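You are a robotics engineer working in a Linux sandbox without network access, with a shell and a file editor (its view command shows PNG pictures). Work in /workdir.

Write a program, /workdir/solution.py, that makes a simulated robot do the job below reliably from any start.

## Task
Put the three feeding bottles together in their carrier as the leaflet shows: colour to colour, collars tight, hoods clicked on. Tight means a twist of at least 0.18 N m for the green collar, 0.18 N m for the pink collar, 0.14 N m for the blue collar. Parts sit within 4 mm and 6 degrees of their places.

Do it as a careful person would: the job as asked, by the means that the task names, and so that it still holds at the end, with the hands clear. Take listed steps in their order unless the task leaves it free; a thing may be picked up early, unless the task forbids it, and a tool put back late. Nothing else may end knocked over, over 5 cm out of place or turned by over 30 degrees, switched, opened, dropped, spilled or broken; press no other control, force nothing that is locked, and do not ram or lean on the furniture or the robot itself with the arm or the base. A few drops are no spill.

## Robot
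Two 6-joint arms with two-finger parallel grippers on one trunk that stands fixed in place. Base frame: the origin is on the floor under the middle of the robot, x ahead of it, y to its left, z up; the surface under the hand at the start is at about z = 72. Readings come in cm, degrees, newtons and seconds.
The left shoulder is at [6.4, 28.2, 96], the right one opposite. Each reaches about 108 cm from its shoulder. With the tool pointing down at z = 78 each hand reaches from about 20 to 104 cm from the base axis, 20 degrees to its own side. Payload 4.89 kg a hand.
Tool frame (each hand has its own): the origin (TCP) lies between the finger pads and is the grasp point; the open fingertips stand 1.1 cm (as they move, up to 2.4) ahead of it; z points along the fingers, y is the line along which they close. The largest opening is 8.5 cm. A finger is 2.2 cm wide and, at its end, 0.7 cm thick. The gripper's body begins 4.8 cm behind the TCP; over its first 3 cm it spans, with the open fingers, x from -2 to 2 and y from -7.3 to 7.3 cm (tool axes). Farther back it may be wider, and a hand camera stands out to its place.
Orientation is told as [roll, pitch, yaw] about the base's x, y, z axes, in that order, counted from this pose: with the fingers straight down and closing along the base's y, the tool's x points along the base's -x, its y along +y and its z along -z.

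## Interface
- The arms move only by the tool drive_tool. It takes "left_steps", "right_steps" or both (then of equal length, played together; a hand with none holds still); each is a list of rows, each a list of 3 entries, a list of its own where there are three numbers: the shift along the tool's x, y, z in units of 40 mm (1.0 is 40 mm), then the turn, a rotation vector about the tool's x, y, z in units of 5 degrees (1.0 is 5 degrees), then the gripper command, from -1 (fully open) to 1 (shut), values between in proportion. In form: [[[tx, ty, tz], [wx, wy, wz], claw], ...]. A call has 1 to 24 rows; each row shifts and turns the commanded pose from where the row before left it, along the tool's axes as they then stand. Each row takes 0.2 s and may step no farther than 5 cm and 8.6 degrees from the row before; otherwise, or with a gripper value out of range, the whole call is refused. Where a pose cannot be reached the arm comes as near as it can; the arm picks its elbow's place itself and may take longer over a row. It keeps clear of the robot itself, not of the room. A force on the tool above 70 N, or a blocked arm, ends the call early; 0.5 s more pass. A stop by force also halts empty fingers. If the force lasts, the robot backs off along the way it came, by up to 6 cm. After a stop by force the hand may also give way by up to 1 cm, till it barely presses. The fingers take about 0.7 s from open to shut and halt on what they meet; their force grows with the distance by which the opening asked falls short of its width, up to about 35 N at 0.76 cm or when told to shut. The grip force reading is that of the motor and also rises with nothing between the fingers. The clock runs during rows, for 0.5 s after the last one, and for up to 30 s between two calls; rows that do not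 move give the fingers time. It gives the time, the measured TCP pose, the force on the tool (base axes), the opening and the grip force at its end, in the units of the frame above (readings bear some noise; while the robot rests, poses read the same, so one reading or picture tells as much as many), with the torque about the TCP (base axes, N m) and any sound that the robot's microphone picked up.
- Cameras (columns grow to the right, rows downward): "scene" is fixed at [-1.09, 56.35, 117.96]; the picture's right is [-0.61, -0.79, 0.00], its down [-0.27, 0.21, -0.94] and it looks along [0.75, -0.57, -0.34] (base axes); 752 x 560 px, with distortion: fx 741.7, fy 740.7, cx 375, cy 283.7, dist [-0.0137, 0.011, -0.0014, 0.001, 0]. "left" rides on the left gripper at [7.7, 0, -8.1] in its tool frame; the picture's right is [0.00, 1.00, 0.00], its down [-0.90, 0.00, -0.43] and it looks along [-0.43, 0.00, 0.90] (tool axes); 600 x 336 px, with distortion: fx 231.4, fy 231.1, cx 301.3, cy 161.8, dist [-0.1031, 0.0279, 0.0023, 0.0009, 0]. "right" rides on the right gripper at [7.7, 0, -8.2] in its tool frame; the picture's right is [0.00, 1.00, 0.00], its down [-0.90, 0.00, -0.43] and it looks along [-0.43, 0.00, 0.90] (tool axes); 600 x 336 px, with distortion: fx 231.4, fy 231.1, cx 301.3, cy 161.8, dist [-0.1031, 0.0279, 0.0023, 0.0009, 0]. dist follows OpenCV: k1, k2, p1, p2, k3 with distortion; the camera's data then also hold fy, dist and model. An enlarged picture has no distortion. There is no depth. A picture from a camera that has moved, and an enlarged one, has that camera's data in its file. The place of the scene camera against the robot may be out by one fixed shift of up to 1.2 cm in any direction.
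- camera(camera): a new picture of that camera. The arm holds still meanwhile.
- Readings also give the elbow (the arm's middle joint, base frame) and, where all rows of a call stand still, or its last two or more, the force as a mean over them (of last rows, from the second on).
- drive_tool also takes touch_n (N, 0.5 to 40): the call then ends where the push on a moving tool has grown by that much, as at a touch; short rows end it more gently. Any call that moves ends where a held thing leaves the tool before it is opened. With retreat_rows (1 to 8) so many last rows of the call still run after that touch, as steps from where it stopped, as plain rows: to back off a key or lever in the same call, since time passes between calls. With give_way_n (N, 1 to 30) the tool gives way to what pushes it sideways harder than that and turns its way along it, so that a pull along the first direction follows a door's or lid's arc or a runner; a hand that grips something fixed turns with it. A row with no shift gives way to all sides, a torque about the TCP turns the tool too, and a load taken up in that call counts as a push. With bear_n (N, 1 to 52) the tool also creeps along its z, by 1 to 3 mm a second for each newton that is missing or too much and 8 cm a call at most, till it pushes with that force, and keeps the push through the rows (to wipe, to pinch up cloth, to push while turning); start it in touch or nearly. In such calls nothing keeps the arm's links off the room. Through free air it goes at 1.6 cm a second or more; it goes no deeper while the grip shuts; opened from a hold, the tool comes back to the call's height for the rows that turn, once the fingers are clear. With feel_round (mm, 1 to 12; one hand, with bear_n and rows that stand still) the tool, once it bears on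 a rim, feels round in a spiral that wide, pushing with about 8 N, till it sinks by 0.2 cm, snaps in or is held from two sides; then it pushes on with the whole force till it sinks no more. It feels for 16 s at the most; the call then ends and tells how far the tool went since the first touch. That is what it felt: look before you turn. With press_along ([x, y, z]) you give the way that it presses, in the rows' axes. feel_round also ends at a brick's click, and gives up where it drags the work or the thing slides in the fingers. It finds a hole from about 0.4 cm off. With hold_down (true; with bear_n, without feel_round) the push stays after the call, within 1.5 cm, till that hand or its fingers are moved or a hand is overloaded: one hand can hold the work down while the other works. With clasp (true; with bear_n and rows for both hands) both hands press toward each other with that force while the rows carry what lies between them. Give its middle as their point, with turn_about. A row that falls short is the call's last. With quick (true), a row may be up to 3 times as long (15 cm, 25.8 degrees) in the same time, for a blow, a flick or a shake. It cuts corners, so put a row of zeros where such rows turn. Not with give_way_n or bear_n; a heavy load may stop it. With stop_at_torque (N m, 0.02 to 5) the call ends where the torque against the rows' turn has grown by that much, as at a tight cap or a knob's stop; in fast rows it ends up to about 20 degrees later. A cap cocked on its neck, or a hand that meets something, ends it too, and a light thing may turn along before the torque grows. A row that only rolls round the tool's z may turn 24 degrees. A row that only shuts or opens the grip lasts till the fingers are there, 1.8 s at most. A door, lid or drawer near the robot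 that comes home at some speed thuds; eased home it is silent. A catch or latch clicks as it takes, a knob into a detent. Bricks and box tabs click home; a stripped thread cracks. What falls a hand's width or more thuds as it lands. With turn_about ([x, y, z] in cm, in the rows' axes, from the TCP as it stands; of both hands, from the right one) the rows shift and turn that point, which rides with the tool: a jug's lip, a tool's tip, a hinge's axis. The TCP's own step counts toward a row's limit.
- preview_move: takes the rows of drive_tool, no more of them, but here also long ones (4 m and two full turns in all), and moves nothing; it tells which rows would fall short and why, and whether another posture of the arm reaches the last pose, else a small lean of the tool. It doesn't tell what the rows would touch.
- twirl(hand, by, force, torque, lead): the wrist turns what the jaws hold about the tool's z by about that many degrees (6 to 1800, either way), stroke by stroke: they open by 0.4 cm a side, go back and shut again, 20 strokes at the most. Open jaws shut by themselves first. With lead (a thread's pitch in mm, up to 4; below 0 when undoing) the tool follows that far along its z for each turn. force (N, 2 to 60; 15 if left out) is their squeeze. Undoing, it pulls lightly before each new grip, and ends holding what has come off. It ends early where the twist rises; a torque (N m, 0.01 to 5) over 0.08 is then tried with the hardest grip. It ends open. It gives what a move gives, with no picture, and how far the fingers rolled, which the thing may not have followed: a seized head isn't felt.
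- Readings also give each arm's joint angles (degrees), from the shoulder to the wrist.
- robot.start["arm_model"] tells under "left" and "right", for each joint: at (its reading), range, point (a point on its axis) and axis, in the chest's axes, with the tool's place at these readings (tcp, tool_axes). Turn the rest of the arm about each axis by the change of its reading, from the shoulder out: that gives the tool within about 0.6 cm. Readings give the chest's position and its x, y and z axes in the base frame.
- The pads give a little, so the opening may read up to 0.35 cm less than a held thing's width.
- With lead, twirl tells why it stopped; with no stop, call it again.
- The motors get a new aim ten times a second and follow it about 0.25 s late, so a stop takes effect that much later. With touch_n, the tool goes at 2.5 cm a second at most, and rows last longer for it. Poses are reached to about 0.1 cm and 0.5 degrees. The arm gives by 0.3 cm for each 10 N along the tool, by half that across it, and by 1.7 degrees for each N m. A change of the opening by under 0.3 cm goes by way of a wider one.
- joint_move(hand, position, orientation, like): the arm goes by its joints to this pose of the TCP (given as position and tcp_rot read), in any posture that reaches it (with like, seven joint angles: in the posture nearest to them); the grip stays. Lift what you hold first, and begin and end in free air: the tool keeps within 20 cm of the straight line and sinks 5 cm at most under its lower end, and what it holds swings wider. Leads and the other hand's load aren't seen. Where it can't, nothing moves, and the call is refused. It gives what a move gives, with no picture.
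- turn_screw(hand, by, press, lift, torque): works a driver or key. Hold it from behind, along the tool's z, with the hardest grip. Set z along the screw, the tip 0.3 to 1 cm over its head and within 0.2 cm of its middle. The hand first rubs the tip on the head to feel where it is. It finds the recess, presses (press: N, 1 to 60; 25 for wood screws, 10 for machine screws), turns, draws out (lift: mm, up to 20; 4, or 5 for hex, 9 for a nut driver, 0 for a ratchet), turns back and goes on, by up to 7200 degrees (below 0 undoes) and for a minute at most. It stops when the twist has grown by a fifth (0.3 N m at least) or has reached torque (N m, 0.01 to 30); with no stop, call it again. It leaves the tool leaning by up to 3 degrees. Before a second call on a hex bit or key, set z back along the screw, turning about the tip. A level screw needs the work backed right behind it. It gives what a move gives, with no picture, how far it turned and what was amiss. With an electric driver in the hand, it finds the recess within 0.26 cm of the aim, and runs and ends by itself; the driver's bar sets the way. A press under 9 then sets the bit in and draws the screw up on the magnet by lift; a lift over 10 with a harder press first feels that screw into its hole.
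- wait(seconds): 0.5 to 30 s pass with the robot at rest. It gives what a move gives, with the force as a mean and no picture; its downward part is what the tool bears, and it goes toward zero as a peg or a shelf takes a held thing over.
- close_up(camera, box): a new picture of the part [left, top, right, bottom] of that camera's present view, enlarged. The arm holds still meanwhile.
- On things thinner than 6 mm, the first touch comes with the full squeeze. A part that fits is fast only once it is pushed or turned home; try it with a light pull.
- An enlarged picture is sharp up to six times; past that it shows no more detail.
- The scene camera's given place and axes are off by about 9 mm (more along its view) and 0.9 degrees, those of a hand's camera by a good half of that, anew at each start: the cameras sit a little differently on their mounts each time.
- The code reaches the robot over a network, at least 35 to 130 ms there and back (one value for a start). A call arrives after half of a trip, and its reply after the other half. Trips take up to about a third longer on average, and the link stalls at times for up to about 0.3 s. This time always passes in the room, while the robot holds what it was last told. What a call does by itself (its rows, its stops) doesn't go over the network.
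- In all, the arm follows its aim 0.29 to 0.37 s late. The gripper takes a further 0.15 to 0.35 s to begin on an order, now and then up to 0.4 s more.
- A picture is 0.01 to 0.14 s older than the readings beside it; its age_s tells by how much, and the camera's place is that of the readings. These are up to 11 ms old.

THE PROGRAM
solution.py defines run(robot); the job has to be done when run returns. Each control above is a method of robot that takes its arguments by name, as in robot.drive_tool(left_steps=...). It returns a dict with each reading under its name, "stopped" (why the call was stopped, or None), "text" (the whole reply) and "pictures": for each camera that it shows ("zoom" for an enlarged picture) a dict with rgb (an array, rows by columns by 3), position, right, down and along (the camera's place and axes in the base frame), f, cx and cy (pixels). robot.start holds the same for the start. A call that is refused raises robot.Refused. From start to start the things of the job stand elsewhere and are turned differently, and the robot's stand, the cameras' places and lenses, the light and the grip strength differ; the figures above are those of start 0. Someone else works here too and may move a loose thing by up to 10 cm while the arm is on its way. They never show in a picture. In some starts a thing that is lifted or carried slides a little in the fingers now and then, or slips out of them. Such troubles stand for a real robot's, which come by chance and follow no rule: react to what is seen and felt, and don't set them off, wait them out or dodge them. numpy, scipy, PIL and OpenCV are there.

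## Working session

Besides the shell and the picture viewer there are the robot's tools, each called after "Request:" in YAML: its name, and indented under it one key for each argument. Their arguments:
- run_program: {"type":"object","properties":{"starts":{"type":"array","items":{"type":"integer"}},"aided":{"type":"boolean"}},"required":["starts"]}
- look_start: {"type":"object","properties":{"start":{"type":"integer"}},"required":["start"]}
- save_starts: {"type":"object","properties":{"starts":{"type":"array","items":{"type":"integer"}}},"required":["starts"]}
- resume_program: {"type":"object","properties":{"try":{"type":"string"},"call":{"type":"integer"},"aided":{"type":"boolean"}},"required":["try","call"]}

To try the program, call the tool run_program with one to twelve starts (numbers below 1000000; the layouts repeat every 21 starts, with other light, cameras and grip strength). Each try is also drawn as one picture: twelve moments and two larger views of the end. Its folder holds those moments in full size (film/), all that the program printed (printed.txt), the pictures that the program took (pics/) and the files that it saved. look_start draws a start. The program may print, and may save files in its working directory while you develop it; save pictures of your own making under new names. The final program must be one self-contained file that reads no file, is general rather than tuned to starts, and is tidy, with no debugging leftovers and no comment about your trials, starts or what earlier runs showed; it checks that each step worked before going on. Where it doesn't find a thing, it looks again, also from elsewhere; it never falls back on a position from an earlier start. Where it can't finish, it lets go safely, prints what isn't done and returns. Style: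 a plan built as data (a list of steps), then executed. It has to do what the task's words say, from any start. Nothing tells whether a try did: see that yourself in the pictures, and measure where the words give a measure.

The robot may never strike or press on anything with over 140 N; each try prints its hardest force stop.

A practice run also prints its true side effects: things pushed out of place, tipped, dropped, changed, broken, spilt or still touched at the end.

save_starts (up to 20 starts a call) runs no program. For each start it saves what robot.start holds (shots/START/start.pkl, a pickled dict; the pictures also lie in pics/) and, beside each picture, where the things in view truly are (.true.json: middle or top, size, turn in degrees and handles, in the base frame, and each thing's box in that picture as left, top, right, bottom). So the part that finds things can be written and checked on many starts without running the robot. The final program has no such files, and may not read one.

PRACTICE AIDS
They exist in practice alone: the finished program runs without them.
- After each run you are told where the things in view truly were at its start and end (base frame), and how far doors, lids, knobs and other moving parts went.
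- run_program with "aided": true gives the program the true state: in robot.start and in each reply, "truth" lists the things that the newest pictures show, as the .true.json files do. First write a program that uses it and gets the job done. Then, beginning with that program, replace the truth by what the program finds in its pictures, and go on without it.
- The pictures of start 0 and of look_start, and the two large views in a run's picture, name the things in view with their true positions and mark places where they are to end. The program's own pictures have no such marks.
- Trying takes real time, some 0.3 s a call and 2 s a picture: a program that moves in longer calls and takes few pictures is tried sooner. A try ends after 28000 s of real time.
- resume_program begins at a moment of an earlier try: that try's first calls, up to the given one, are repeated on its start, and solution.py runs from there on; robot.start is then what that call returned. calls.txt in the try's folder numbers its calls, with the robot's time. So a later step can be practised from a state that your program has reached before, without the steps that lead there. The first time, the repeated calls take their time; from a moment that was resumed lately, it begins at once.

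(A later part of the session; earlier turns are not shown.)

```bash
cd /workdir && cat src/a_head* src/b_shapes* src/c_view*
```

```text
"""Puts three feeding bottles together in their carrier: bottles, vent tubes, teats, collars, hoods.

Lengths are in cm, in the robot's base frame. Every part is a solid of revolution; it is found by
fitting its outline to the pictures of the hand cameras, which are first calibrated on the carrier.
"""
from collections import Counter
from dataclasses import dataclass, field, replace
from functools import cache
from itertools import permutations, product

import cv2
import numpy as np
from scipy import ndimage
from scipy.spatial.distance import cdist
from scipy.spatial.transform import Rotation

UP = np.array([0.0, 0.0, 1.0])
HANDS = ("left", "right")
COLOURS = ("green", "pink", "blue")


def unit(v):
    v = np.asarray(v, float)
    return v / np.maximum(np.linalg.norm(v, axis=-1, keepdims=True), 1e-9)


def turn(axis, degrees):
    return Rotation.from_rotvec(unit(axis) * np.radians(degrees)).as_matrix()


def angle_between(a, b):
    return np.degrees(np.arccos(np.clip(unit(a) @ unit(b), -1, 1)))


def turn_onto(a, b):
    """The shortest turn that takes direction a to direction b."""
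    axis = np.cross(a, b)
    return turn(axis if np.linalg.norm(axis) > 1e-9 else across(a)[0], angle_between(a, b))


def across(axis):
    """Two unit vectors square to the axis and to each other."""
    first = unit(np.cross(axis, np.eye(3)[np.argmin(np.abs(axis))]))
    return first, np.cross(axis, first)


def heading(degrees):
    return np.array([np.cos(np.radians(degrees)), np.sin(np.radians(degrees)), 0.0])


def bearing(v):
    return np.degrees(np.arctan2(v[1], v[0]))


def apart(a, b):
    return np.linalg.norm(a - b)


class Trouble(Exception):
    """Something did not go as planned."""


@dataclass(eq=False)
class Pose:
    """A frame: its origin and, as columns, its axes."""
    at: np.ndarray
    axes: np.ndarray

    def place(self, local):
        return self.at + np.asarray(local) @ self.axes.T

    def local(self, points):
        return (points - self.at) @ self.axes

    def shifted(self, shift):
        return Pose(self.at + shift, self.axes)

    def backed(self, distance):
        return self.shifted(-distance * self.axes[:, 2])

    def turned(self, rotation, about):
        return Pose(about + rotation @ (self.at - about), rotation @ self.axes)

    def carried(self, part):
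        """Where a part is that is given in this frame."""
        return part.moved(self.axes, self.at)

    def relative(self, part):
        """The part as given in this frame."""
        return part.moved(self.axes.T, -self.at @ self.axes)


# ---------------------------------------------------------------- shapes

class Solid:
    """A solid of revolution, given by its half section (radius, height), drawn anticlockwise."""
    CELL, MARGIN = 0.025, 1.5

    def __init__(self, section, creases=()):
        self.section = np.array(section, float)
        self.creases = creases
        self.radius, self.height = self.section.max(axis=0)
        self.sides = np.roll(self.section, -1, axis=0) - self.section
        self.normals = unit(self.sides[:, ::-1] * [1, -1])
        size = np.ceil([(self.height + 2 * self.MARGIN) / self.CELL, (self.radius + self.MARGIN) / self.CELL])
        inside = np.zeros(size.astype(int), np.uint8)
        corners = np.round((self.section + [0, self.MARGIN]) / self.CELL * 16).astype(np.int32)
        cv2.fillPoly(inside, [corners], 1, shift=4)
        self.field = self.CELL * (ndimage.distance_transform_edt(1 - inside) - ndimage.distance_transform_edt(inside))
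        self.outlines = {}

    def distance(self, r, z):
        """Signed distance from the surface."""
        rows, columns = self.field.shape
        i, j = (z + self.MARGIN) / self.CELL + 0.5, r / self.CELL + 0.5
        i_in, j_in = np.clip(i, 0, rows - 1), np.minimum(j, columns - 1)
        return self.field[i_in.astype(int), j_in.astype(int)] + self.CELL * np.hypot(i - i_in, j - j_in)

    def outline(self, eye_r, eye_z):
        """The edges seen from (eye_r, 0, eye_z): points, tangents, surface normals, and whether
        each lies against the background."""
        step = 0.01 * np.hypot(eye_r, eye_z)
        key = (round(np.degrees(np.arctan2(eye_r, eye_z))), round(np.log(step) * 30))
        if key not in self.outlines:
            self.outlines[key] = self._trace(np.array([eye_r, 0.0, eye_z]))
        return self.outlines[key]

    def _trace(self, eye, spacing=0.3):
        def lift(rz, t):
            return np.stack(np.broadcast_arrays(rz[..., 0] * np.cos(t), rz[..., 0] * np.sin(t), rz[..., 1]), -1)

        found = []
        for i, (corner, side, normal) in enumerate(zip(self.section, self.sides, self.normals)):
            before = self.normals[i - 1]
            if corner[0] > 0:
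                t = np.linspace(0, 2 * np.pi, int(2 * np.pi * corner[0] / spacing) + 4, endpoint=False)
                points = lift(corner, t)
                faces = [np.sum(lift(n, t) * (eye - points), -1) > 0 for n in (before, normal)]
                convex = before[0] * normal[1] - before[1] * normal[0] > 0
                keep = (faces[0] ^ faces[1]) & convex | faces[0] & faces[1] & (i in self.creases)
                tangents = np.stack([-np.sin(t), np.cos(t), 0 * t], -1)
                found.append((points[keep], tangents[keep], lift(unit(before + normal), t)[keep]))
            if normal[0] > 0.05 and eye[0] > 1e-3:
                count = max(1, round(np.linalg.norm(side) / spacing))
                rz = corner + side * (np.arange(count)[:, None] + 0.5) / count
                cosine = (rz[:, 0] - normal[1] * (eye[2] - rz[:, 1]) / normal[0]) / eye[0]
                rz, t = rz[np.abs(cosine) < 1], np.arccos(cosine[np.abs(cosine) < 1])
                found += [(lift(rz, s), lift(unit(side), s), lift(normal, s)) for s in (t, -t)]
        points, tangents, normals = (np.concatenate(column) for column in zip(*found))
        rays = unit(eye - points)
        normals = unit(np.cross(rays, tangents) * np.sum(np.cross(rays, tangents) * normals, -1, keepdims=True))
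        steps = np.arange(0.15, np.hypot(self.height, 2 * self.radius), 0.1)[:, None, None]

        def meets(path):
            return (self.distance(np.hypot(path[..., 0], path[..., 1]), path[..., 2]) < 0).any(axis=0)

        outside = points + 0.06 * normals
        seen = ~meets(outside + steps * rays)
        free = ~meets(outside - (steps - 0.15) * rays)
        return points[seen], tangents[seen], normals[seen], free[seen]


SOLIDS = {
    "bottle": Solid([(0, 0), (2.4, 0), (2.6, 0.2), (2.6, 8.6), (2.3, 9.2), (1.8, 9.7), (1.82, 11.2), (1.47, 11.2),
                     (1.47, 3.3), (0, 3.3)], creases=(6, 7)),
    "tube": Solid([(0, 0), (0.34, 0), (0.34, 6.8), (1.02, 6.8), (1.3, 7.2), (1.3, 7.5), (1.8, 7.5), (1.8, 7.8),
                   (0.85, 7.8), (0.85, 8.55), (0.7, 8.7), (0, 8.7)], creases=(6, 7, 8, 10)),
    "teat": Solid([(0, 1.2), (0.85, 1.2), (0.85, 0), (1.8, 0), (1.8, 0.3), (1.26, 0.3), (1.26, 1.27), (1.08, 1.92),
                   (0.66, 2.35), (0.5, 2.9), (0.58, 3.5), (0.45, 4.0), (0, 4.0)], creases=(2, 4)),
    "collar": Solid([(1.95, 0), (2.52, 0), (2.52, 1.2), (2.2, 1.2), (2.2, 1.85), (2.08, 2.0), (1.35, 2.0), (1.35, 1.6),
                     (1.9, 1.6)], creases=(0, 6)),
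    "hood": Solid([(2.28, 0), (2.54, 0), (2.52, 1.0), (2.3, 3.7), (1.85, 4.75), (1.5, 5.0), (0, 5.0), (0, 4.7),
                   (1.7, 4.6), (2.1, 3.6)]),
    "cup": Solid([(0, 0), (3.13, 0), (3.13, 3.2), (2.88, 3.2), (2.68, 3.0), (2.68, 0.05), (0, 0.05)], creases=(2, 4)),
    "peg": Solid([(0, 0), (1.7, 0), (1.7, 0.4), (1.1, 0.4), (1.1, 4.5), (0.42, 4.5), (0.42, 0.1), (0, 0.1)], creases=(4, 5)),
}

# Weights on log red, green and blue that make a thing of each colour stand out from its surroundings.
TINTS = {"green": (-0.8, 1.3, -0.5), "pink": (0.7, -1.4, 0.7), "blue": (-0.9, 0.0, 0.9), "amber": (0.8, 0.0, -0.8),
         "slate": (-0.9, 0.0, 0.8), "paper": (-0.7, 0.0, 1.0)}


@dataclass(eq=False)
class Part:
    """A solid with the middle of its foot at foot and its axis pointing from foot to head. The fingers
    may press it narrower along pinch, by the square of that vector's length."""
    kind: str
    colour: str
    foot: np.ndarray
    axis: np.ndarray = field(default_factory=UP.copy)
    score: float = 0.0
    pinch: np.ndarray = field(default_factory=lambda: np.zeros(3))

    @property
    def solid(self):
        return SOLIDS[self.kind]

    @property
    def middle(self):
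        return self.at(self.solid.height / 2)

    @property
    def size(self):
        return np.hypot(self.solid.radius, self.solid.height / 2)

    @property
    def tilt(self):
        return angle_between(self.axis, UP)

    @property
    def name(self):
        return f"{self.colour} {self.kind}"

    def at(self, height):
        return self.foot + height * self.axis

    def moved(self, rotation=np.eye(3), shift=0.0):
        return replace(self, foot=rotation @ self.foot + shift, axis=rotation @ self.axis)

    def distance(self, points):
        offset = points - self.foot
        z = offset @ self.axis
        return self.solid.distance(np.sqrt(np.maximum(np.einsum("...i,...i", offset, offset) - z * z, 0)), z)

    def outline(self, eye):
        """Edge points seen from eye, their outward normals, and whether each lies against the background."""
        z = (eye - self.foot) @ self.axis
        side = eye - self.at(z)
        r = np.linalg.norm(side)
        towards = side / r if r > 1e-6 else across(self.axis)[0]
        frame = np.array([towards, np.cross(self.axis, towards), self.axis])
        points, _, normals, free = self.solid.outline(r, z)
        return self.foot + points @ frame @ (np.eye(3) - np.outer(self.pinch, self.pinch)), normals @ frame, free

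    def hides(self, points, eye):
        """Which of the points this part hides from eye."""
        rays = unit(eye - points)
        along = np.sum((self.middle - points) * rays, -1)
        size = self.size
        near = (np.linalg.norm(points + along[:, None] * rays - self.middle, axis=-1) < size) & (along > -size)
        hidden = np.zeros(len(points), bool)
        if near.any():
            steps = np.maximum(along[near] + np.arange(-size, size, 0.2)[:, None], 0.3)
            hidden[near] = (self.distance(points[near] + steps[..., None] * rays[near]) < 0.05).any(axis=0)
        return hidden

    def surface(self, spacing=0.6):
        """Points spread over the outside."""
        first, second = across(self.axis)
        rings = []
        for corner, side in zip(self.solid.section, self.solid.sides):
            for r, z in corner + side * np.arange(0, 1, spacing / np.linalg.norm(side))[:, None]:
                t = np.linspace(0, 2 * np.pi, int(2 * np.pi * r / spacing) + 1, endpoint=False)[:, None]
                rings.append(self.at(z) + r * (np.cos(t) * first + np.sin(t) * second))
        return np.concatenate(rings)


@dataclass
class Dot:
    """One of the oval colour marks on the carrier."""
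    colour: str
    foot: np.ndarray
    frame: np.ndarray
    kind = "dot"
    HALF_AXES = np.array([0.93, 1.5, 0.0])

    def outline(self, eye):
        circle = np.array([heading(degrees) for degrees in range(0, 360, 8)])
        points = self.foot + circle * self.HALF_AXES @ self.frame.T
        outward = circle * self.HALF_AXES[[1, 0, 2]] @ self.frame.T
        normals = np.cross(np.cross(UP, outward), eye - points)
        return points, unit(normals), np.ones(len(points), bool)


@dataclass(eq=False)
class Slab:
    """A box that lies below its face; the face's middle and normal are the origin and z of pose."""
    kind: str
    colour: str
    pose: Pose
    extent: np.ndarray

    @property
    def middle(self):
        return self.pose.place([0, 0, -self.extent[2] / 2])

    @property
    def size(self):
        return np.linalg.norm(self.extent) / 2

    def distance(self, points):
        excess = np.abs((points - self.middle) @ self.pose.axes) - self.extent / 2
        return np.linalg.norm(np.maximum(excess, 0), axis=-1) + np.minimum(excess.max(axis=-1), 0)

    def surface(self):
        """Points along the rims of the face and the back."""
        shares = np.array(list(product(np.linspace(-0.5, 0.5, 9), np.linspace(-0.5, 0.5, 9), (0, -1))))
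        return self.pose.place(shares[np.abs(shares[:, :2]).max(axis=1) == 0.5] * self.extent)

    def outline(self, eye, spacing=1.0):
        points, tangents = [], []
        for out, sign in product((0, 1), (1, -1)):
            outward, along = sign * np.eye(3)[out], np.eye(3)[1 - out]
            flank_seen = self.pose.local(eye) @ outward > self.extent[out] / 2
            for t in np.arange(2 - self.extent[1 - out] / 2, self.extent[1 - out] / 2 - 2, spacing):
                points.append((outward / 2 - UP * flank_seen) * self.extent + t * along)
                tangents.append(np.cross(UP, outward))
        points = self.pose.place(points)
        normals = np.cross(np.array(tangents) @ self.pose.axes.T, eye - points)
        return points, unit(normals), np.ones(len(points), bool)


def block(kind, low, high):
    """A box along the base's axes."""
    low, high = np.array(low, float), np.array(high, float)
    return Slab(kind, "grey", Pose(np.r_[(low + high)[:2] / 2, high[2]], np.eye(3)), high - low)


@dataclass(eq=False)
class Carrier:
    """The origin of pose is on the floor of the middle cup and its x points away from the colour marks.
    colours run against its y."""
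    pose: Pose
    colours: tuple
    PITCH, MARKS, RISE = 8.2, 4.5, 1.6

    def __post_init__(self):
        places = {colour: self.PITCH * (1 - i) for i, colour in enumerate(self.colours)}
        self.cups = {colour: Part("cup", "grey", self.pose.place([0, y, 0])) for colour, y in places.items()}
        self.dots = [Dot(colour, self.pose.place([-self.MARKS, y, 0.04]), self.pose.axes) for colour, y in places.items()]
        self.plate = Slab("plate", "white", Pose(self.pose.place([-0.6, 0, 0]), self.pose.axes), np.array([10.3, 27, 0.6]))

    def things(self):
        return [self.plate, *self.cups.values()]


# ---------------------------------------------------------------- pictures

SPOKES = unit([spoke for spoke in product((-1, 0, 1), repeat=3) if any(spoke)])


class Mount:
    """How a hand camera really sits, against its nominal place (a shift and a turn in its own axes),
    and the log colour in which it shows the grey board."""

    def __init__(self):
        self.shift, self.turn, self.grey = np.zeros(3), np.zeros(3), np.zeros(3)


class View:
    """A hand camera's picture, taken with the tool at that pose. pieces are the sets of balls, such as
    the fingers, that are in its way."""

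    def __init__(self, picture, mount, tool, pieces=()):
        self.rgb, self.mount, self.tool, self.pieces = picture["rgb"], mount, tool, pieces
        self.f = np.array([picture["f"], picture.get("fy", picture["f"])], float)
        self.centre = np.array([picture["cx"], picture["cy"]], float) - 0.5
        self.dist = np.array(picture.get("dist", np.zeros(5)), float)
        self.size = np.array(self.rgb.shape[1::-1])
        self.levels, self.masks = [np.log(self.rgb.astype(np.float32) + 12)], {}
        self.update()

    def update(self):
        """Takes up the mount's present calibration."""
        self.eye = self.tool.place(CAMERA.at + CAMERA.axes @ self.mount.shift)
        self.axes = self.tool.axes @ CAMERA.axes @ Rotation.from_rotvec(self.mount.turn).as_matrix()
        self.cover = None

    def project(self, points):
        local = (points - self.eye) @ self.axes
        x, y = np.clip(np.moveaxis(local[..., :2] / np.maximum(local[..., 2:], 0.5), -1, 0), -4, 4)
        k1, k2, p1, p2, k3 = self.dist
        r2 = x * x + y * y
        gain = 1 + r2 * (k1 + r2 * (k2 + r2 * k3))
        bent = np.stack([x * gain + 2 * p1 * x * y + p2 * (r2 + 2 * x * x),
                         y * gain + p1 * (r2 + 2 * y * y) + 2 * p2 * x * y], -1)
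        return np.where(((local[..., 2] > 0.5) & (r2 < 4))[..., None], bent * self.f + self.centre, -1e3)

    def rays(self, pixels):
        matrix = np.array([[self.f[0], 0, self.centre[0]], [0, self.f[1], self.centre[1]], [0, 0, 1]])
        flat = cv2.undistortPointsIter(np.array(pixels, float).reshape(-1, 1, 2), matrix, self.dist, None, None,
                                       (cv2.TERM_CRITERIA_COUNT, 30, 0))[:, 0]
        return unit(np.c_[flat, np.ones(len(flat))] @ self.axes.T)

    def on_level(self, pixels, z):
        rays = self.rays(pixels)
        return self.eye + rays * (z - self.eye[2]) / np.minimum(rays[:, 2:], -0.05)

    def pixel_size(self, point):
        return max((point - self.eye) @ self.axes[:, 2], 1.0) / self.f[0]

    def locate(self, points):
        """The rows and columns of the points, and which of them are in the picture and not behind the gripper."""
        if self.cover is None:
            self.cover = np.full(self.rgb.shape[:2], np.inf, np.float32)
            for piece in self.pieces:
                rim = (piece[:, None, :3] + (piece[:, None, 3:] + 0.05) * SPOKES).reshape(-1, 3)
                np.minimum(self.cover, ((rim - self.eye) @ self.axes[:, 2]).min(), out=self.cover, where=self.area(rim))
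        pixels = self.project(points)
        inside = np.all((pixels > 2) & (pixels < self.size - 3), axis=-1)
        u, v = np.moveaxis(np.where(inside[..., None], pixels + 0.5, 0).astype(int), -1, 0)
        return v, u, inside & ((points - self.eye) @ self.axes[:, 2] < self.cover[v, u])

    def area(self, points):
        """The pixels within the outline of the points."""
        pixels, mask = self.project(points), np.zeros(self.rgb.shape[:2], np.uint8)
        pixels = pixels[pixels[:, 0] != -1e3]
        if len(pixels) > 2:
            cv2.fillConvexPoly(mask, cv2.convexHull(pixels.astype(np.int32)), 1)
        return mask > 0

    def shows(self, points):
        return self.locate(points)[2]

    def coloured(self, colour):
        """How much each pixel looks like that colour, from 0 to 1, and where that tells anything:
        wide white areas, such as the floor, do not."""
        if colour not in self.masks:
            red, green, blue = np.moveaxis(cv2.GaussianBlur(self.levels[0], None, 0.6) - self.mount.grey, -1, 0)
            warm, greenish, light = red - blue, green - (red + blue) / 2, (red + green + blue) / 3
            ramps = {"green": [(greenish, 0.12, 0.22)], "pink": [(greenish, -0.1, -0.2)], "blue": [(warm, -0.14, -0.28)],
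                     "amber": [(warm, 0.54, 0.68), (greenish, -0.05, 0.02)],
                     "white": [(warm, 0.02, 0.06), (warm, 0.28, 0.18), (np.abs(greenish), 0.08, 0.04), (light, -0.45, 0.1)]}
            mask = np.prod([np.clip((x - none) / (full - none), 0, 1) for x, none, full in ramps[colour]], axis=0)
            telling = np.ones(mask.shape, bool)
            if colour == "white":
                width = int(5 * self.f[0] / max(self.eye[2] - 78, 10))
                wide = cv2.morphologyEx(np.uint8(mask > 0.15), cv2.MORPH_CLOSE, np.ones((3, 3)))
                wide = cv2.morphologyEx(wide, cv2.MORPH_OPEN, np.ones((width, width)))
                telling = cv2.dilate(wide, np.ones((width // 4 + 1,) * 2)) == 0
            self.masks[colour] = mask, telling
        return self.masks[colour]

    def sample(self, points, grain=0.0):
        """Log colours where the points (rows, columns, 3) fall, smoothed to about grain pixels."""
        level = int(np.clip(np.log2(max(grain, 1)), 0, 4))
        while len(self.levels) <= level:
            self.levels.append(cv2.pyrDown(self.levels[-1]))
        pixels = (self.project(points) / 2 ** level).astype(np.float32)
        return cv2.remap(self.levels[level], pixels, None, cv2.INTER_LINEAR, borderMode=cv2.BORDER_REPLICATE)


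class Edges:
    """A part's predicted edges in one picture, with how much the picture looks like that edge at
    each offset along their normals."""
    STEPS = 24

    def __init__(self, part, view, reach, others=()):
        points, normals, free = part.outline(view.eye)
        seen = view.shows(points) & view.shows(points + 0.15 * normals)
        self.share = seen.mean() if len(seen) else 0.0
        for other in others:
            if seen.any():
                seen[seen] = ~other.hides(points[seen], view.eye)
        self.points, self.normals, self.free, self.view = points[seen], normals[seen], free[seen], view
        self.count = int(seen.sum())
        if not self.count:
            return
        pixel = view.pixel_size(self.points.mean(axis=0))
        self.step = max(reach / self.STEPS, pixel / 2)
        self.blur = max(2 * self.step, pixel, 0.025)
        offsets = self.step * np.arange(-self.STEPS, self.STEPS + 1)
        colours = view.sample(self.points[:, None] + offsets[:, None] * self.normals[:, None], self.blur / pixel)
        sigma = self.blur / self.step
        fall = -ndimage.gaussian_filter1d(colours, sigma, axis=1, order=1, mode="nearest") * sigma * 3.0
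        plain = np.hypot(0.7 * fall.mean(-1), 1.5 * fall.std(-1))
        signed = fall @ np.array(TINTS.get(part.colour, (0, 0, 0)), np.float32)
        weight = np.where(self.free, 0.15, 1.0)[:, None] if part.kind != "dot" else 0.0
        self.strength = weight * plain + (1 - weight) * signed if part.colour in TINTS else plain
        self.likeness = np.tanh(self.strength / 0.2) * np.where(self.free, 1.0, 0.5)[:, None]

    def nearest(self, expected, spread):
        """The offset of the likeliest edge about each expected offset, and its weight."""
        s = self.strength
        index = np.arange(1, s.shape[1] - 1)
        peak = (s[:, 1:-1] >= s[:, :-2]) & (s[:, 1:-1] > s[:, 2:])
        miss = ((index - self.STEPS) * self.step - expected[:, None]) / max(spread, 1.5 * self.step)
        merit = np.where(peak, np.maximum(self.likeness[:, 1:-1], 0), 0) * np.exp(-0.5 * miss ** 2)
        best, rows = merit.argmax(axis=1) + 1, np.arange(len(s))
        a, b, c = s[rows, best - 1], s[rows, best], s[rows, best + 1]
        vertex = np.clip(0.5 * (a - c) / np.minimum(a - 2 * b + c, -1e-9), -0.5, 0.5)
        return (best + vertex - self.STEPS) * self.step, merit.max(axis=1)


def best_change(edges, slopes, spread, stiffness, pull=0.0, search=True, widths=(2.0, 1.5, 1.0, 1.0)):
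    """The change of the unknowns that lays the edges on the pictures. slopes tells how each edge
    point's offset depends on them; spread is how far each may be off; stiffness and pull state a
    quadratic prior. Returns the change and the mean likeness reached."""
    slope = np.concatenate(slopes)
    step = np.concatenate([np.full(e.count, e.step) for e in edges])
    likeness = np.concatenate([e.likeness for e in edges])
    rows = np.arange(len(slope))

    def merit(changes, use=rows):
        index = np.rint(changes @ slope[use].T / step[use]).astype(int) + Edges.STEPS
        return likeness[use, np.clip(index, 0, 2 * Edges.STEPS)].mean(axis=-1)

    change = np.zeros(slope.shape[1])
    if search:
        random, use = np.random.default_rng(0), rows[::1 + len(rows) // 500]
        shape = np.linalg.cholesky(np.linalg.inv(np.diag(1 / np.square(spread)) + stiffness))
        change = shape @ shape.T @ (pull + change)
        for scale in (1.0, 0.6, 0.35, 0.2):
            trials = change + scale * np.r_[np.zeros((1, len(change))), random.normal(size=(300, len(change)))] @ shape.T
            cost = 0.5 * np.sum(trials @ stiffness * trials, axis=1) - trials @ (pull + 0 * change)
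            change = trials[np.argmax(merit(trials, use) - 0.003 * cost)]
    for width in widths:
        found = [e.nearest(s @ change, width * e.blur) for e, s in zip(edges, slopes)]
        offset, weight = (np.concatenate(column) for column in zip(*found))
        weight = weight / np.concatenate([np.full(e.count, 2 * e.blur) for e in edges]) ** 2
        normal = slope.T @ (weight[:, None] * slope) + stiffness + np.diag(0.1 / np.square(spread))
        change = np.linalg.solve(normal, slope.T @ (weight * offset) + pull)
    return change, float(merit(change))


def neighbours(part, things):
    """The things that may hide some of the part."""
    return [thing for thing in things if isinstance(thing, Part) and thing is not part and apart(thing.middle, part.middle) < 20]


def fit(part, views, reaches, things=(), lean=10.0, prior=None):
    """The part moved so that its edges lie on those in the views, searching as far as each of the
    reaches in turn. lean is how many degrees its axis may be off (with 0 it is kept); prior(part)
    gives further (direction, point, distance, tolerance) conditions on where points of it lie."""
    others = neighbours(part, things)
    for stage, reach in enumerate(reaches):
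        edges = [e for e in (Edges(part, view, reach, others) for view in views) if e.count > 8]
        if not edges:
            return replace(part, score=0.0)
        middle, turns = part.middle, np.array(across(part.axis)).T

        def slope(points, normals):
            return np.c_[normals, np.cross(points - middle, normals) @ turns]

        stiffness, pull = np.diag([0, 0, 0, 1e10, 1e10]) * (lean == 0), np.zeros(5)
        for direction, point, distance, tolerance in prior(part) if prior else ():
            row = slope(point[None], direction[None])[0]
            stiffness += np.outer(row, row) / tolerance ** 2
            pull += row * (distance - point @ direction) / tolerance ** 2
        spread = np.array([0.4 * reach] * 3 + [np.radians(lean + 0.1) * reach / reaches[0]] * 2)
        change, score = best_change(edges, [slope(e.points, e.normals) for e in edges], spread, stiffness, pull,
                                    search=stage == 0 or reach > 0.3)
        axis = Rotation.from_rotvec(turns @ change[3:]).apply(part.axis)
        part = replace(part, foot=middle + change[:3] - axis * part.solid.height / 2, axis=axis, score=score)
    return part
```

```bash
cd /workdir && cat src/d_body* src/e_rig*
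```

```text
# ---------------------------------------------------------------- the robot's body

OPEN = 8.5
SIDE = {"left": 1, "right": -1}
CAMERA = Pose(np.array([7.69, 0.0, -8.12]), turn([0, 1, 0], -25.5) @ turn(UP, 90))


def fingertip(gap):
    """How far the fingertips stand ahead of the TCP."""
    return np.sqrt(5.715 ** 2 - (3.73 - (OPEN - gap) / 2) ** 2) - 3.23


def balls(corner, edges, radius, spacing):
    """Balls (x, y, z, radius) that fill the box spanned by the edges from the corner."""
    points = np.array([corner], float)
    for edge in np.array(edges, float):
        shares = np.linspace(0, 1, int(np.ceil(np.linalg.norm(edge) / spacing)) + 1)
        points = (points[:, None] + shares[:, None] * edge).reshape(-1, 3)
    return np.c_[points, np.full(len(points), radius)]


@cache
def gripper(gap):
    """The gripper's pieces in the tool frame, each as balls. The first four are the fingers, the last
    four the pieces behind the camera."""
    half, tip = gap / 2, fingertip(gap)
    joint, elbow = np.array([0, half + 0.8, tip - 4.3]), np.array([0, half + 2.6, tip - 5.0])
    knuckle = np.array([0, np.interp(gap, [1.2, 5.2, 8.5], [5.8, 6.2, 6.6]), np.interp(gap, [1.2, 5.2, 8.5], [-6.6, -7.7, -8.7])])
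    root, motor = np.array([0, 1.3, -7.7]), np.array([0, 3.1, -8.4])

    def link(a, b, width):
        return balls(a - [width, 0, 0], [b - a, (2 * width, 0, 0)], 0.65, 0.9)

    finger = [balls((-0.85, half + 0.36, tip - 0.3), [(1.7, 0, 0), (0, 0, -3.2)], 0.36, 0.6),
              balls((-0.7, half + 0.9, tip - 1.05), [(1.4, 0, 0), (0, 0, -2.7)], 0.5, 0.7),
              link(joint, root, 1.3), link(joint, elbow, 0.8), link(elbow, knuckle, 0.8), link(knuckle, motor, 0.8)]
    return [piece * [1, side, 1, 1] for piece in finger for side in (1, -1)] + [
        balls((-1.0, -1.8, -5.7), [(2.0, 0, 0), (0, 3.6, 0)], 0.95, 1.0),
        balls((0, -2.4, -8.0), [(0, 4.8, 0)], 2.1, 1.6),
        balls((-4.5, -0.6, -9.1), [(0, 1.2, 0), (0, 0, -2.2)], 1.0, 1.2),
        balls((7.4, -1.5, -9.0), [(1.7, 0, 0), (0, 3.0, 0), (0, 0, -1.7)], 1.0, 1.7),
        balls((3.8, 0, -12.0), [(3.2, 0, 1.4)], 1.6, 1.6),
        balls((0, 0, -12.2), [(0, 0, -12.0)], 4.2, 3.0)]


@dataclass
class Posture:
    """How an arm stands at a tool pose. spare is how many degrees are left to the nearest joint's end;
    lower and upper are the arm below and above the elbow, as balls."""
    roll: float
    spare: float
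    lower: np.ndarray
    upper: np.ndarray


def arm_plane(hand, at, pointing):
    """The shoulder, the wrist, the normal of the arm's plane, and the axis of the second wrist joint."""
    shoulder, wrist = np.array([6.0, 42.0 * SIDE[hand], 96.0]), at - 24.2 * pointing
    out = np.hypot(*(wrist - shoulder)[:2])
    normal = heading(bearing(wrist - shoulder) + SIDE[hand] * np.degrees(np.arcsin(13.4 / max(out, 13.4))) + 90)
    return shoulder, wrist, normal, unit(np.cross(pointing, normal))


def posture(hand, pose):
    shoulder, wrist, normal, axis = arm_plane(hand, pose.at, pose.axes[:, 2])
    forward, bend = np.cross(normal, UP), wrist - 10.0 * axis
    out, rise = (bend - shoulder) @ forward, (bend - shoulder)[2]
    cosine = (out ** 2 + rise ** 2 - 42.5 ** 2 - 39.2 ** 2) / (2 * 42.5 * 39.2)
    fold = np.arccos(np.clip(cosine, -1, 1))
    lift = np.arctan2(out, rise) - np.arctan2(39.2 * np.sin(fold), 42.5 + 39.2 * np.cos(fold))
    pitch = np.degrees(lift + fold + np.arctan2(axis[2], axis @ forward))
    roll = np.degrees(np.arctan2(axis @ pose.axes[:, 1], -axis @ pose.axes[:, 0]))
    swing = angle_between(pose.axes[:, 2], normal)
    spare = min(175 - abs(roll), np.degrees(fold) - 15, 164 - np.degrees(fold), 273 - pitch, pitch + 66,
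                95 + np.degrees(lift), swing - 10, 170 - swing, np.hypot(*(wrist - shoulder)[:2]) - 18)
    elbow = shoulder + 42.5 * (np.sin(lift) * forward + np.cos(lift) * UP)
    offset = SIDE[hand] * 13.4 * normal
    lower = [balls(wrist + 2 * axis, [-14.5 * axis], 4.8, 3.7), balls(bend, [offset], 4.8, 3.7),
             balls(bend + offset, [elbow - bend - offset], 7.5, 6.0)]
    upper = [balls(shoulder - offset, [elbow - shoulder], 6.5, 6.0), *(balls(joint, [-1.5 * offset], 6.5, 6.0) for joint in (shoulder, elbow))]
    return Posture(roll, spare, np.concatenate(lower), np.concatenate(upper))


def glide(hand, start, goal, step=4.5, degrees=7.5):
    """Poses from just after start up to goal, along a straight line and within the wrist's roll."""
    rolls = [posture(hand, pose).roll for pose in (start, goal)]
    count = int(np.ceil(max(apart(start.at, goal.at) / step, 1e-3)))
    while True:
        poses = [start]
        for share in np.arange(1, count + 1) / count:
            at = start.at + share * (goal.at - start.at)
            pointing = unit(start.axes[:, 2] + share * (goal.axes[:, 2] - start.axes[:, 2]))
            x = turn(pointing, rolls[0] + share * (rolls[1] - rolls[0])) @ -arm_plane(hand, at, pointing)[3]
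            poses.append(Pose(at, np.array([x, np.cross(pointing, x), pointing]).T))
        turns = Rotation.from_matrix([a.axes.T @ b.axes for a, b in zip(poses, poses[1:])]).magnitude()
        if np.degrees(turns.max()) <= degrees or count > 200:
            return poses[1:]
        count = int(np.ceil(count * np.degrees(turns.max()) / degrees))


def skin(load):
    """What the fingers hold, as a list of no or one piece."""
    return [np.pad(load.surface(1.0), ((0, 0), (0, 1)))] if load else []


def placed(pose, spheres):
    return np.c_[pose.place(spheres[:, :3]), spheres[:, 3]]


def hull(hand, pose, gap, load=None):
    """The gripper, the arm up to the elbow and what the fingers hold, as balls in the base frame."""
    return np.r_[placed(pose, np.concatenate(gripper(round(gap, 1)) + skin(load))), posture(hand, pose).lower]


def distance_between(first, second):
    """The least distance between two sets of balls."""
    return (cdist(first[:, :3], second[:, :3]) - first[:, 3:] - second[:, 3]).min()


def camera_pose(eye, target, yaw):
    """The tool pose whose camera looks from eye at target, with the fingers on the side of the heading yaw."""
    along = unit(target - eye)
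    right = unit(heading(yaw + 90) - along * (heading(yaw + 90) @ along))
    axes = np.array([right, np.cross(along, right), along]).T @ CAMERA.axes.T
    return Pose(eye - axes @ CAMERA.at, axes)


# ---------------------------------------------------------------- moving

TOOL_DOWN = np.diag([-1.0, 1.0, -1.0])
PARKED = {hand: Pose(np.array([42.0, 55.0 * SIDE[hand], 106.0]), TOOL_DOWN) for hand in HANDS}
ROOMY = 2.5
GROUND = ("table", "board")


class World:
    """What is known of the things on the table."""

    def __init__(self):
        self.table = 72.0
        self.carrier = self.board = None
        self.fixed, self.loose, self.mounted = [], [], {}

    def things(self):
        always = [block("trunk", (-23, -25, 0), (13, 25, 115)), block("table", (0, -120, 60), (150, 120, self.table))]
        return always + self.fixed + (self.carrier.things() if self.carrier else []) + self.loose + list(self.mounted.values())

    def stack(self, colour):
        """The cup of that colour and what is in it."""
        return [self.carrier.cups[colour]] + [part for (_, place), part in self.mounted.items() if place == colour]

    def distances(self, spheres):
        """The distance of the spheres from each thing that is near them."""
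        points, radii, things = spheres[:, :3], spheres[:, 3], self.things()
        near = cdist([thing.middle for thing in things], points) - radii < [[thing.size + ROOMY] for thing in things]
        return {thing: (thing.distance(points[close]) - radii[close]).min() for thing, close in zip(things, near) if close.any()}

    def room(self, spheres):
        return min(ROOMY + 0.5, *self.distances(spheres).values())

    def ground(self, points):
        """The height of the board or the table under the points."""
        over = np.all(np.abs(self.board.pose.local(points)[..., :2]) < self.board.extent[:2] / 2, axis=-1)
        return np.where(over, self.board.pose.at[2], self.table)

    def lowest(self, part):
        """The point of the part that is nearest to the ground under it."""
        points = part.surface(0.4)
        return points[np.argmin(points[:, 2] - self.ground(points))]

    def perched(self, part):
        """Whether the part is on something other than the table and the board."""
        point = self.lowest(part)
        return point[2] > self.ground(point) + 0.35

    def loose_top(self):
        """The height under which a loose thing may stand anywhere."""
        return max([part.surface()[:, 2].max() for part in self.loose], default=self.table)


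class Arm:
    """One arm: its readings, the pose and opening last asked of it, and what it holds (in the tool frame)."""

    def __init__(self, name, start):
        self.name, self.mount, self.lens, self.load = name, Mount(), start["pictures"][name], None
        self.read(start)
        self.aim, self.asked, self.grip, self.way_out = self.pose, OPEN, None, 0.0

    def read(self, reply):
        turned = Rotation.from_euler("xyz", reply[f"{self.name}_tcp_rot"], degrees=True).as_matrix()
        self.pose = Pose(np.array(reply[f"{self.name}_position"], float), turned @ TOOL_DOWN)
        self.gap = reply[f"{self.name}_finger_gap"]
        self.force, self.moment = np.array(reply[f"{self.name}_ft_force"]), np.array(reply[f"{self.name}_moment"])

    def holds(self):
        """Whether something keeps the fingers from the opening asked."""
        return self.gap > self.asked + 0.17

    def hull(self, pose=None):
        return hull(self.name, pose or self.pose, max(self.gap, self.asked), self.load)

    def body(self, pose=None):
        """The hull with the upper arm."""
        return np.r_[self.hull(pose), posture(self.name, pose or self.pose).upper]


class Rig:
    """The robot's arms and cameras."""

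    def __init__(self, robot, world):
        self.robot, self.world = robot, world
        self.arms = [Arm(hand, robot.start) for hand in HANDS]
        self.reply, self.heard = robot.start, ""

    def other(self, arm):
        return self.arms[1 - self.arms.index(arm)]

    def drive(self, arm, aims, **options):
        """Plays the aims, one to a row; each is a pose or an opening. Tells whether the move was stopped."""
        for first in range(0, len(aims), 24):
            rows = []
            for aim in aims[first:first + 24]:
                pose, arm.asked = (aim, arm.asked) if isinstance(aim, Pose) else (arm.aim, float(np.clip(aim, 0, OPEN)))
                twist = Rotation.from_matrix(arm.aim.axes.T @ pose.axes).as_rotvec(degrees=True)
                rows.append([(arm.aim.local(pose.at) / 4).tolist(), (twist / 5).round(9).tolist(), 1 - 2 * arm.asked / OPEN])
                arm.aim = pose
            self.reply = self.robot.drive_tool(**{f"{arm.name}_steps": rows}, **options)
            self.heard += " ".join(line for line in self.reply["text"].splitlines() if line.startswith("heard"))
            for each in self.arms:
                each.read(self.reply)
            if self.reply["stopped"]:
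                arm.aim = arm.pose
                return True
        return False

    def feel_in(self, arm, force):
        """Presses the load down, feeling round for the way in."""
        self.drive(arm, [arm.aim] * 3, bear_n=force, feel_round=3, press_along=(-UP @ arm.aim.axes).tolist())
        arm.aim = arm.pose

    def shift(self, arm, goal, step=2.0, rest=1, **options):
        """Goes straight to the goal and rests there for some rows. Tells whether the move was stopped."""
        return self.drive(arm, glide(arm.name, arm.aim, goal, step) + [goal] * rest, **options)

    def settle(self, arm, goal, tolerance=0.06):
        """Takes out what is left between the tool, which is in free air, and the goal."""
        for _ in range(3):
            if apart(arm.pose.at, goal.at) < tolerance and np.abs(arm.pose.axes - goal.axes).max() < tolerance / 6:
                return
            arm.aim = arm.pose
            if self.shift(arm, goal):
                raise Trouble(f"the {arm.name} hand was stopped")

    def room(self, arm, poses):
        """The least distance of the arm, at these poses, from the things and from the other arm."""
        if min(posture(arm.name, pose).spare for pose in poses) < 0:
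            return -np.inf
        hulls, other = [arm.hull(pose) for pose in poses], self.other(arm).body()
        return min(self.world.room(np.concatenate(hulls)), *(distance_between(each, other) for each in hulls))

    def route(self, arm, goal):
        """The lowest free way to the goal: up, across and down."""
        ends = (arm.aim, goal)
        wanted = [min(self.room(arm, [end]) - 0.3, ROOMY - 1) for end in ends]
        floor = self.world.loose_top() + 1 if apart(goal.at[:2], arm.aim.at[:2]) > 5 else self.world.table
        ways = []
        for height in np.arange(min(end.at[2] for end in ends), 122, 3.0):
            above = [end.shifted(UP * max(height - end.at[2], 0)) for end in ends]
            legs = [glide(arm.name, a, b) for a, b in zip((ends[0], *above), (*above, goal))]
            crossing = above[:1] + legs[1]
            lowest = min((spheres[:, 2] - spheres[:, 3]).min() for spheres in map(arm.hull, crossing))
            rooms = np.array([self.room(arm, poses) for poses in (legs[0], crossing, legs[2])])
            path = [pose for leg, rise in zip(legs, (above[0].at[2] - ends[0].at[2], 1, above[1].at[2] - goal.at[2]))
                    if rise > 0 for pose in leg + leg[-1:]]
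            if lowest >= floor and np.all(rooms >= [wanted[0], ROOMY, wanted[1]]):
                return path
            if rooms.min() >= max(min(0.2, *wanted), -1.0):
                ways.append((rooms.min() + rooms[1] + min(lowest - floor, 0) / 4, path))
        if not ways:
            raise Trouble(f"the {arm.name} hand has no free way")
        return max(ways, key=lambda way: way[0])[1]

    def travel(self, arm, goal, gap=None, alone=True):
        """Goes to the goal through free air, with the other arm parked if alone."""
        if alone:
            self.park(self.other(arm))
        if gap is not None:
            arm.asked = gap
        if self.drive(arm, self.route(arm, goal) + [goal]):
            raise Trouble(f"the {arm.name} hand was stopped on its way")
        self.settle(arm, goal, 0.5)
        if apart(arm.pose.at, goal.at) > 1:
            arm.aim = arm.pose
            raise Trouble(f"the {arm.name} hand fell short")

    def park(self, arm):
        if apart(arm.aim.at, PARKED[arm.name].at) > 1:
            self.travel(arm, PARKED[arm.name], alone=False)

    def view_from(self, arm, eye, target, yaw):
        """Takes the camera to eye or, failing that, to the nearest free place toward the robot or higher up."""
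        for back, rise in sorted(product(range(0, 25, 4), range(0, 17, 4)), key=sum):
            goal = camera_pose(eye + [-back, 0, rise], target, yaw)
            if self.world.room(arm.hull(goal)) >= ROOMY and posture(arm.name, goal).spare > 10:
                return self.travel(arm, goal)
        raise Trouble(f"the {arm.name} camera has no place to look from")

    def look(self, arm, target=None, radius=None, at_load=False):
        """A picture from the arm's camera; with a target, enlarged to show that radius about it."""
        if target is None:
            picture = self.robot.camera(camera=arm.name)["pictures"][arm.name]
        else:
            whole = View(arm.lens, arm.mount, arm.pose)
            half = whole.size / 2 * np.clip(2 * radius / whole.pixel_size(target) / whole.size[1], 1 / 6, 1)
            middle = np.clip(whole.project(target), half, whole.size - half)
            box = np.r_[middle - half, middle + half].astype(int).tolist()
            picture = self.robot.close_up(camera=arm.name, box=box)["pictures"]["zoom"]
        pieces = [placed(each.pose, piece) for each in self.arms if apart(each.pose.at, arm.pose.at) < 45
                  for piece in gripper(round(each.gap, 1))[:-4 if each is arm else None] + skin(None if at_load else each.load)]
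        return View(picture, arm.mount, arm.pose, pieces)
```

```bash
cd /workdir && cat src/f_find* src/g_detect*
```

```text
# ---------------------------------------------------------------- finding the fixtures

def level_grid(low, high, z, cell):
    x, y = np.meshgrid(np.arange(low[0], high[0], cell), np.arange(low[1], high[1], cell), indexing="ij")
    return np.stack([x, y, np.full_like(x, z)], -1)


def peaks(score, count, width):
    """The indices of the highest local maxima."""
    found = np.argwhere(score == ndimage.maximum_filter(score, width))
    return [tuple(index) for index in found[np.argsort(-score[tuple(found.T)])[:count]]]


def spot_carrier(view, table):
    """Where the carrier may stand, by the rows of three colour marks in the picture."""
    grid = level_grid((20, -60), (105, 60), table + Carrier.RISE, 0.3)
    colours, seen = view.sample(grid), view.shows(grid)
    marks = {}
    for colour in COLOURS:
        tint = colours @ np.array(TINTS[colour], np.float32)
        contrast = cv2.GaussianBlur(tint, None, 1.5) - cv2.morphologyEx(tint, cv2.MORPH_OPEN, np.ones((11, 11)))
        contrast = np.where(seen, cv2.GaussianBlur(contrast, None, 1.5), 0)
        marks[colour] = [grid[index] for index in peaks(contrast, 15, 9) if contrast[index] > 0.15]
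    for order in permutations(COLOURS):
        for first, middle, last in product(*(marks[colour] for colour in order)):
            if abs(apart(first, last) - 2 * Carrier.PITCH) < 1.3 and apart(middle, (first + last) / 2) < 0.7:
                axes = turn(UP, bearing(first - last) - 90)
                yield Carrier(Pose((first + middle + last) / 3 + Carrier.MARKS * axes[:, 0], axes), order)


def fit_carrier(carrier, views, reaches, others=(), mounts=(), table=None):
    """The carrier moved to lie on its edges in the views, and how well it does. The mounts given are
    calibrated along with it; its height then follows the pictures too, starting from the table's."""
    score = 0.0
    for reach in reaches:
        cups = list(carrier.cups.values())
        features = carrier.dots + (cups if reach < 0.6 else [])
        edges = [Edges(feature, view, reach, [thing for thing in (*cups, *others) if thing is not feature])
                 for view in views for feature in features if view.shows(feature.foot[None])[0]]
        edges, slopes = [e for e in edges if e.count > 8], []
        if not edges:
            return carrier, 0.0
        for e in edges:
            camera = -np.c_[e.normals @ e.view.axes, np.cross(e.points - e.view.eye, e.normals) @ e.view.axes]
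            slopes.append(np.column_stack([e.normals, np.cross(e.points - carrier.pose.at, e.normals) @ UP]
                                          + [camera * (mount is e.view.mount) for mount in mounts]))
        tolerances = np.r_[50, 50, 0.3 if mounts else 1e-3, 5, [0.5, 0.5, 0.5, 0.01, 0.01, 0.01] * len(mounts)]
        wrong = np.concatenate([[0, 0, carrier.pose.at[2] - table - Carrier.RISE if mounts else 0, 0]]
                               + [np.r_[mount.shift, mount.turn] for mount in mounts])
        change, score = best_change(edges, slopes, tolerances, np.diag(tolerances ** -2.0), -wrong / tolerances ** 2,
                                    search=False, widths=(6, 4, 2, 1) if reach > 0.4 else (2, 1.5, 1))
        carrier = replace(carrier, pose=Pose(carrier.pose.at + change[:3], turn(UP, np.degrees(change[3])) @ carrier.pose.axes))
        for mount, step in zip(mounts, change[4:].reshape(-1, 6)):
            mount.shift, mount.turn = mount.shift + step[:3], mount.turn + step[3:]
        for view in views:
            view.update()
    return carrier, score


def find_carrier(views, table):
    """The carrier as the clearest of the views shows it, or None. In doubt, its marks face the robot."""
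    found = [fit_carrier(guess, [view], (1.0, 0.6)) for view in views for guess in spot_carrier(view, table)
             if view.shows(np.array([cup.middle for cup in guess.cups.values()])).all()]
    carrier, score = max(found, key=lambda each: each[1] + 0.05 * each[0].pose.axes[0, 0], default=(None, 0))
    return carrier if score > 0.45 else None


def fit_slab(slab, views, reaches):
    """The slab slid and turned on the table to lie on its edges in the views, and how well it does."""
    for reach in reaches:
        edges = [e for e in (Edges(slab, view, reach) for view in views) if e.count > 4]
        if not edges:
            return slab, 0.0
        slopes = [np.c_[e.normals[:, :2], np.cross(e.points - slab.pose.at, e.normals) @ UP] for e in edges]
        change, score = best_change(edges, slopes, np.array([0.5, 0.5, 0.015]) * reach, np.zeros((3, 3)))
        pose = slab.pose.turned(turn(UP, np.degrees(change[2])), slab.pose.at).shifted([*change[:2], 0])
        slab = replace(slab, pose=pose)
    return slab, score


def find_pegs(views, board):
    """The three pegs, at whichever end of the board they show."""
    ends = [[Part("peg", "grey", board.pose.place([-9 * end, y * end, 0])) for y in (17, 24.5, 32)] for end in (1, -1)]
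    return max(ends, key=lambda pegs: sum(fit(peg, views, (0.5,), lean=0).score for peg in pegs))


def find_board(views, carrier):
    """The draining board that the carrier stands on. Its grey tells the cameras' colour cast."""
    guess = Slab("board", "slate", Pose(carrier.pose.place([-6.0, 0, -0.6]), carrier.pose.axes), np.array([30.0, 74.0, 1.0]))
    board = fit_slab(guess, views, (8, 3, 1.5, 0.8))[0]
    patch = board.pose.place(level_grid((-14, -36), (14, 36), 0, 1.5).reshape(1, -1, 3))
    for mount in {view.mount for view in views}:
        mount.grey = np.median(np.concatenate([view.sample(patch)[view.shows(patch)] for view in views if view.mount is mount]), axis=0)
    return board


def find_leaflet(views, carrier):
    """The leaflet, which leans back behind the carrier, with its stand."""
    leaning = carrier.pose.axes @ turn([0, 1, 0], -63.2)
    guesses = [Slab("leaflet", "paper", Pose(carrier.pose.place([x, y, 13.25 - Carrier.RISE]), leaning), np.array([29.7, 42.0, 0.2]))
               for x, y in product((19, 27), (-24, -12, 0, 12, 24))]
    face = max((fit_slab(guess, views, (10, 5, 2.5, 1.2)) for guess in guesses), key=lambda each: each[1])[0]
    return replace(face, extent=face.extent + [0, 0, 17])


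# ---------------------------------------------------------------- finding the parts

# The tilts, in degrees from upright, at which each kind of part can rest on a level surface.
RESTS = {"bottle": (0, 90), "hood": (0, 94, 180), "collar": (0, 90, 180), "teat": (0, 108, 180), "tube": (0, 79, 180)}


class ColourVolume:
    """How much each place over the table looks like each colour, on average over the views."""
    CELL = 0.5

    def __init__(self, views, low, high, colours, known):
        self.low = np.array(low, float)
        grid = np.stack(np.meshgrid(*(np.arange(a, b, self.CELL) for a, b in zip(low, high)), indexing="ij"), -1)
        self.points = grid.astype(np.float32)
        sums = {colour: np.zeros((2, *grid.shape[:3]), np.float32) for colour in colours}
        for view in views:
            rows, columns, seen = view.locate(self.points)
            for colour, (total, count) in sums.items():
                mask, telling = view.coloured(colour)
                for thing in known:
                    if colour == "white" and thing.kind in ("leaflet", "plate", "cup"):
                        telling = telling & ~view.area(thing.surface())
                counts = seen & telling[rows, columns]
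                total += mask[rows, columns] * counts
                count += counts
        self.shares = {colour: total / np.maximum(count + 0.3, min(len(views), 3)) for colour, (total, count) in sums.items()}
        for thing in known:
            self.remove(thing)

    def remove(self, thing):
        """Takes out what a known thing accounts for."""
        first, last = (np.maximum((thing.middle + sign * (thing.size + 1) - self.low) / self.CELL, 0).astype(int) for sign in (-1, 1))
        box = tuple(slice(a, b + 1) for a, b in zip(first, last))
        taken = thing.distance(self.points[box]) < (0.2 if thing.kind in GROUND else 0.6)
        for share in self.shares.values():
            share[box][taken] = 0

    def guesses(self, kind, colour, world, count, perched=False):
        """The poses in which a part would best be filled with its colour: a few at each of that many
        places. They rest on the ground or, if perched, are at any height and tilt."""
        share = self.shares[colour]
        if perched:
            middles, tilts, step = self.points[ndimage.maximum_filter(share > 0.5, 3)], range(0, 181, 30), 30
        else:
            middles, tilts, step = self.points[ndimage.maximum_filter(share.max(axis=2) > 0.5, 7), 0], RESTS[kind], 15
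        found, ground = [], world.ground(middles)
        for tilt in tilts if len(middles) else ():
            for direction in range(0, 360, step if 0 < tilt < 180 else 360):
                axis = turn(heading(direction), tilt) @ UP
                part = Part(kind, colour, -axis * SOLIDS[kind].height / 2, axis)
                points = part.surface(0.8)
                if not perched:
                    middles[:, 2] = ground - points[:, 2].min()
                points = points[np.linspace(0, len(points) - 1, 40).astype(int)] * [0.85, 0.85, 1]
                index = np.rint((middles[:, None] + points - self.low) / self.CELL).astype(int)
                fill = share.ravel()[np.ravel_multi_index(index.T, share.shape, mode="clip")].mean(axis=0)
                for _ in range(count):
                    best = np.argmax(fill)
                    found.append(replace(part, foot=part.foot + middles[best], score=fill[best] + 0.1 * (tilt == 0)))
                    fill[np.linalg.norm(middles - middles[best], axis=1) < 2.5] = 0
        places = []
        for part in sorted(found, key=lambda part: -part.score):
            place = next((place for place in places if apart(place[0].middle, part.middle) < part.size + 0.5), None)
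            if place is None:
                places.append([part])
            elif len(place) < 4 and all(part.axis @ other.axis < 0.75 for other in place):
                place.append(part)
        return [part for place in places[:count] for part in place if part.score > max(0.3, 0.6 * place[0].score)]


def filled(part, views, things):
    """How much of what the views show of the part has its colour."""
    points, others = part.surface(0.8), neighbours(part, things)
    points = part.at((points - part.foot) @ part.axis[:, None]) * 0.2 + points * 0.8
    shares = []
    for view in views:
        rows, columns, seen = view.locate(points)
        for other in others:
            seen[seen] = ~other.hides(points[seen], view.eye)
        shares.append(view.coloured(part.colour)[0][rows[seen], columns[seen]])
    shares = np.concatenate(shares)
    return shares.mean() if len(shares) else 0.0


def evident(part, views, things):
    """Whether the views show the part there, by its colour or by its edges."""
    return filled(part, views, things) > 0.3 or fit(part, views, (0.2,), things, lean=0).score > 0.35


def fit_loose(guess, views, world, things, reaches=(1.2, 0.7, 0.4), lean=14):
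    """A loose part fitted to the views, and scored by its edges and its colour. A guess that rests on
    the ground stays on it."""
    def resting(part):
        point = world.lowest(part)
        return [(UP, point, world.ground(point), 0.1)]

    things, prior = neighbours(guess, things), None if world.perched(guess) else resting
    part = fit(guess, views, reaches, things, lean, prior)
    points, upright = part.surface(), UP * np.sign(part.axis[2])
    if prior and abs(part.axis[2]) > 0.97 and np.ptp(world.ground(points[points[:, 2] < points[:, 2].min() + 1.5])) == 0:
        part = fit(replace(part, foot=part.middle - upright * part.solid.height / 2, axis=upright), views, reaches[-2:], things, 0, prior)
    return replace(part, score=part.score * filled(part, views, things))


def detect(wanted, views, world, seats):
    """Finds the wanted (kind, colour) pairs, as far as they are there: first those that plainly rest on
    the ground, then those that may be perched on something, such as on one of the seats."""
    middle, top = world.board.pose.at, max(part.middle[2] + 7 for part in seats)
    volume = ColourVolume(views, [*middle[:2] - [26, 62], world.table + 0.25], [*middle[:2] + [34, 62], top],
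                          {colour for _, colour in wanted}, world.things())
    found, missing = [], Counter(wanted)
    for perched, kinds in product((False, True), (("bottle",), ("hood", "collar"), ("teat", "tube"))):
        guesses = []
        for (kind, colour), count in missing.items():
            if kind in kinds and count:
                guesses += volume.guesses(kind, colour, world, 1 + 2 * count)
                if perched:
                    guesses += volume.guesses(kind, colour, world, 1 + count, perched)
                    guesses += [replace(seat, colour=colour) for seat in seats if seat.kind == kind]
        fits = [fit_loose(guess, views, world, world.things() + found) for guess in guesses]
        for part in sorted(fits, key=lambda part: -part.score * (1 - 0.1 * (part.tilt > 135) - 0.15 * world.perched(part))):
            surface = part.surface()
            if (missing[part.kind, part.colour] and part.score > (0.2 if perched else 0.42)
                    and all(thing.distance(surface).min() > -0.45 for thing in found + list(world.mounted.values()))):
                missing[part.kind, part.colour] -= 1
                found.append(part)
                volume.remove(part)
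    return found
```

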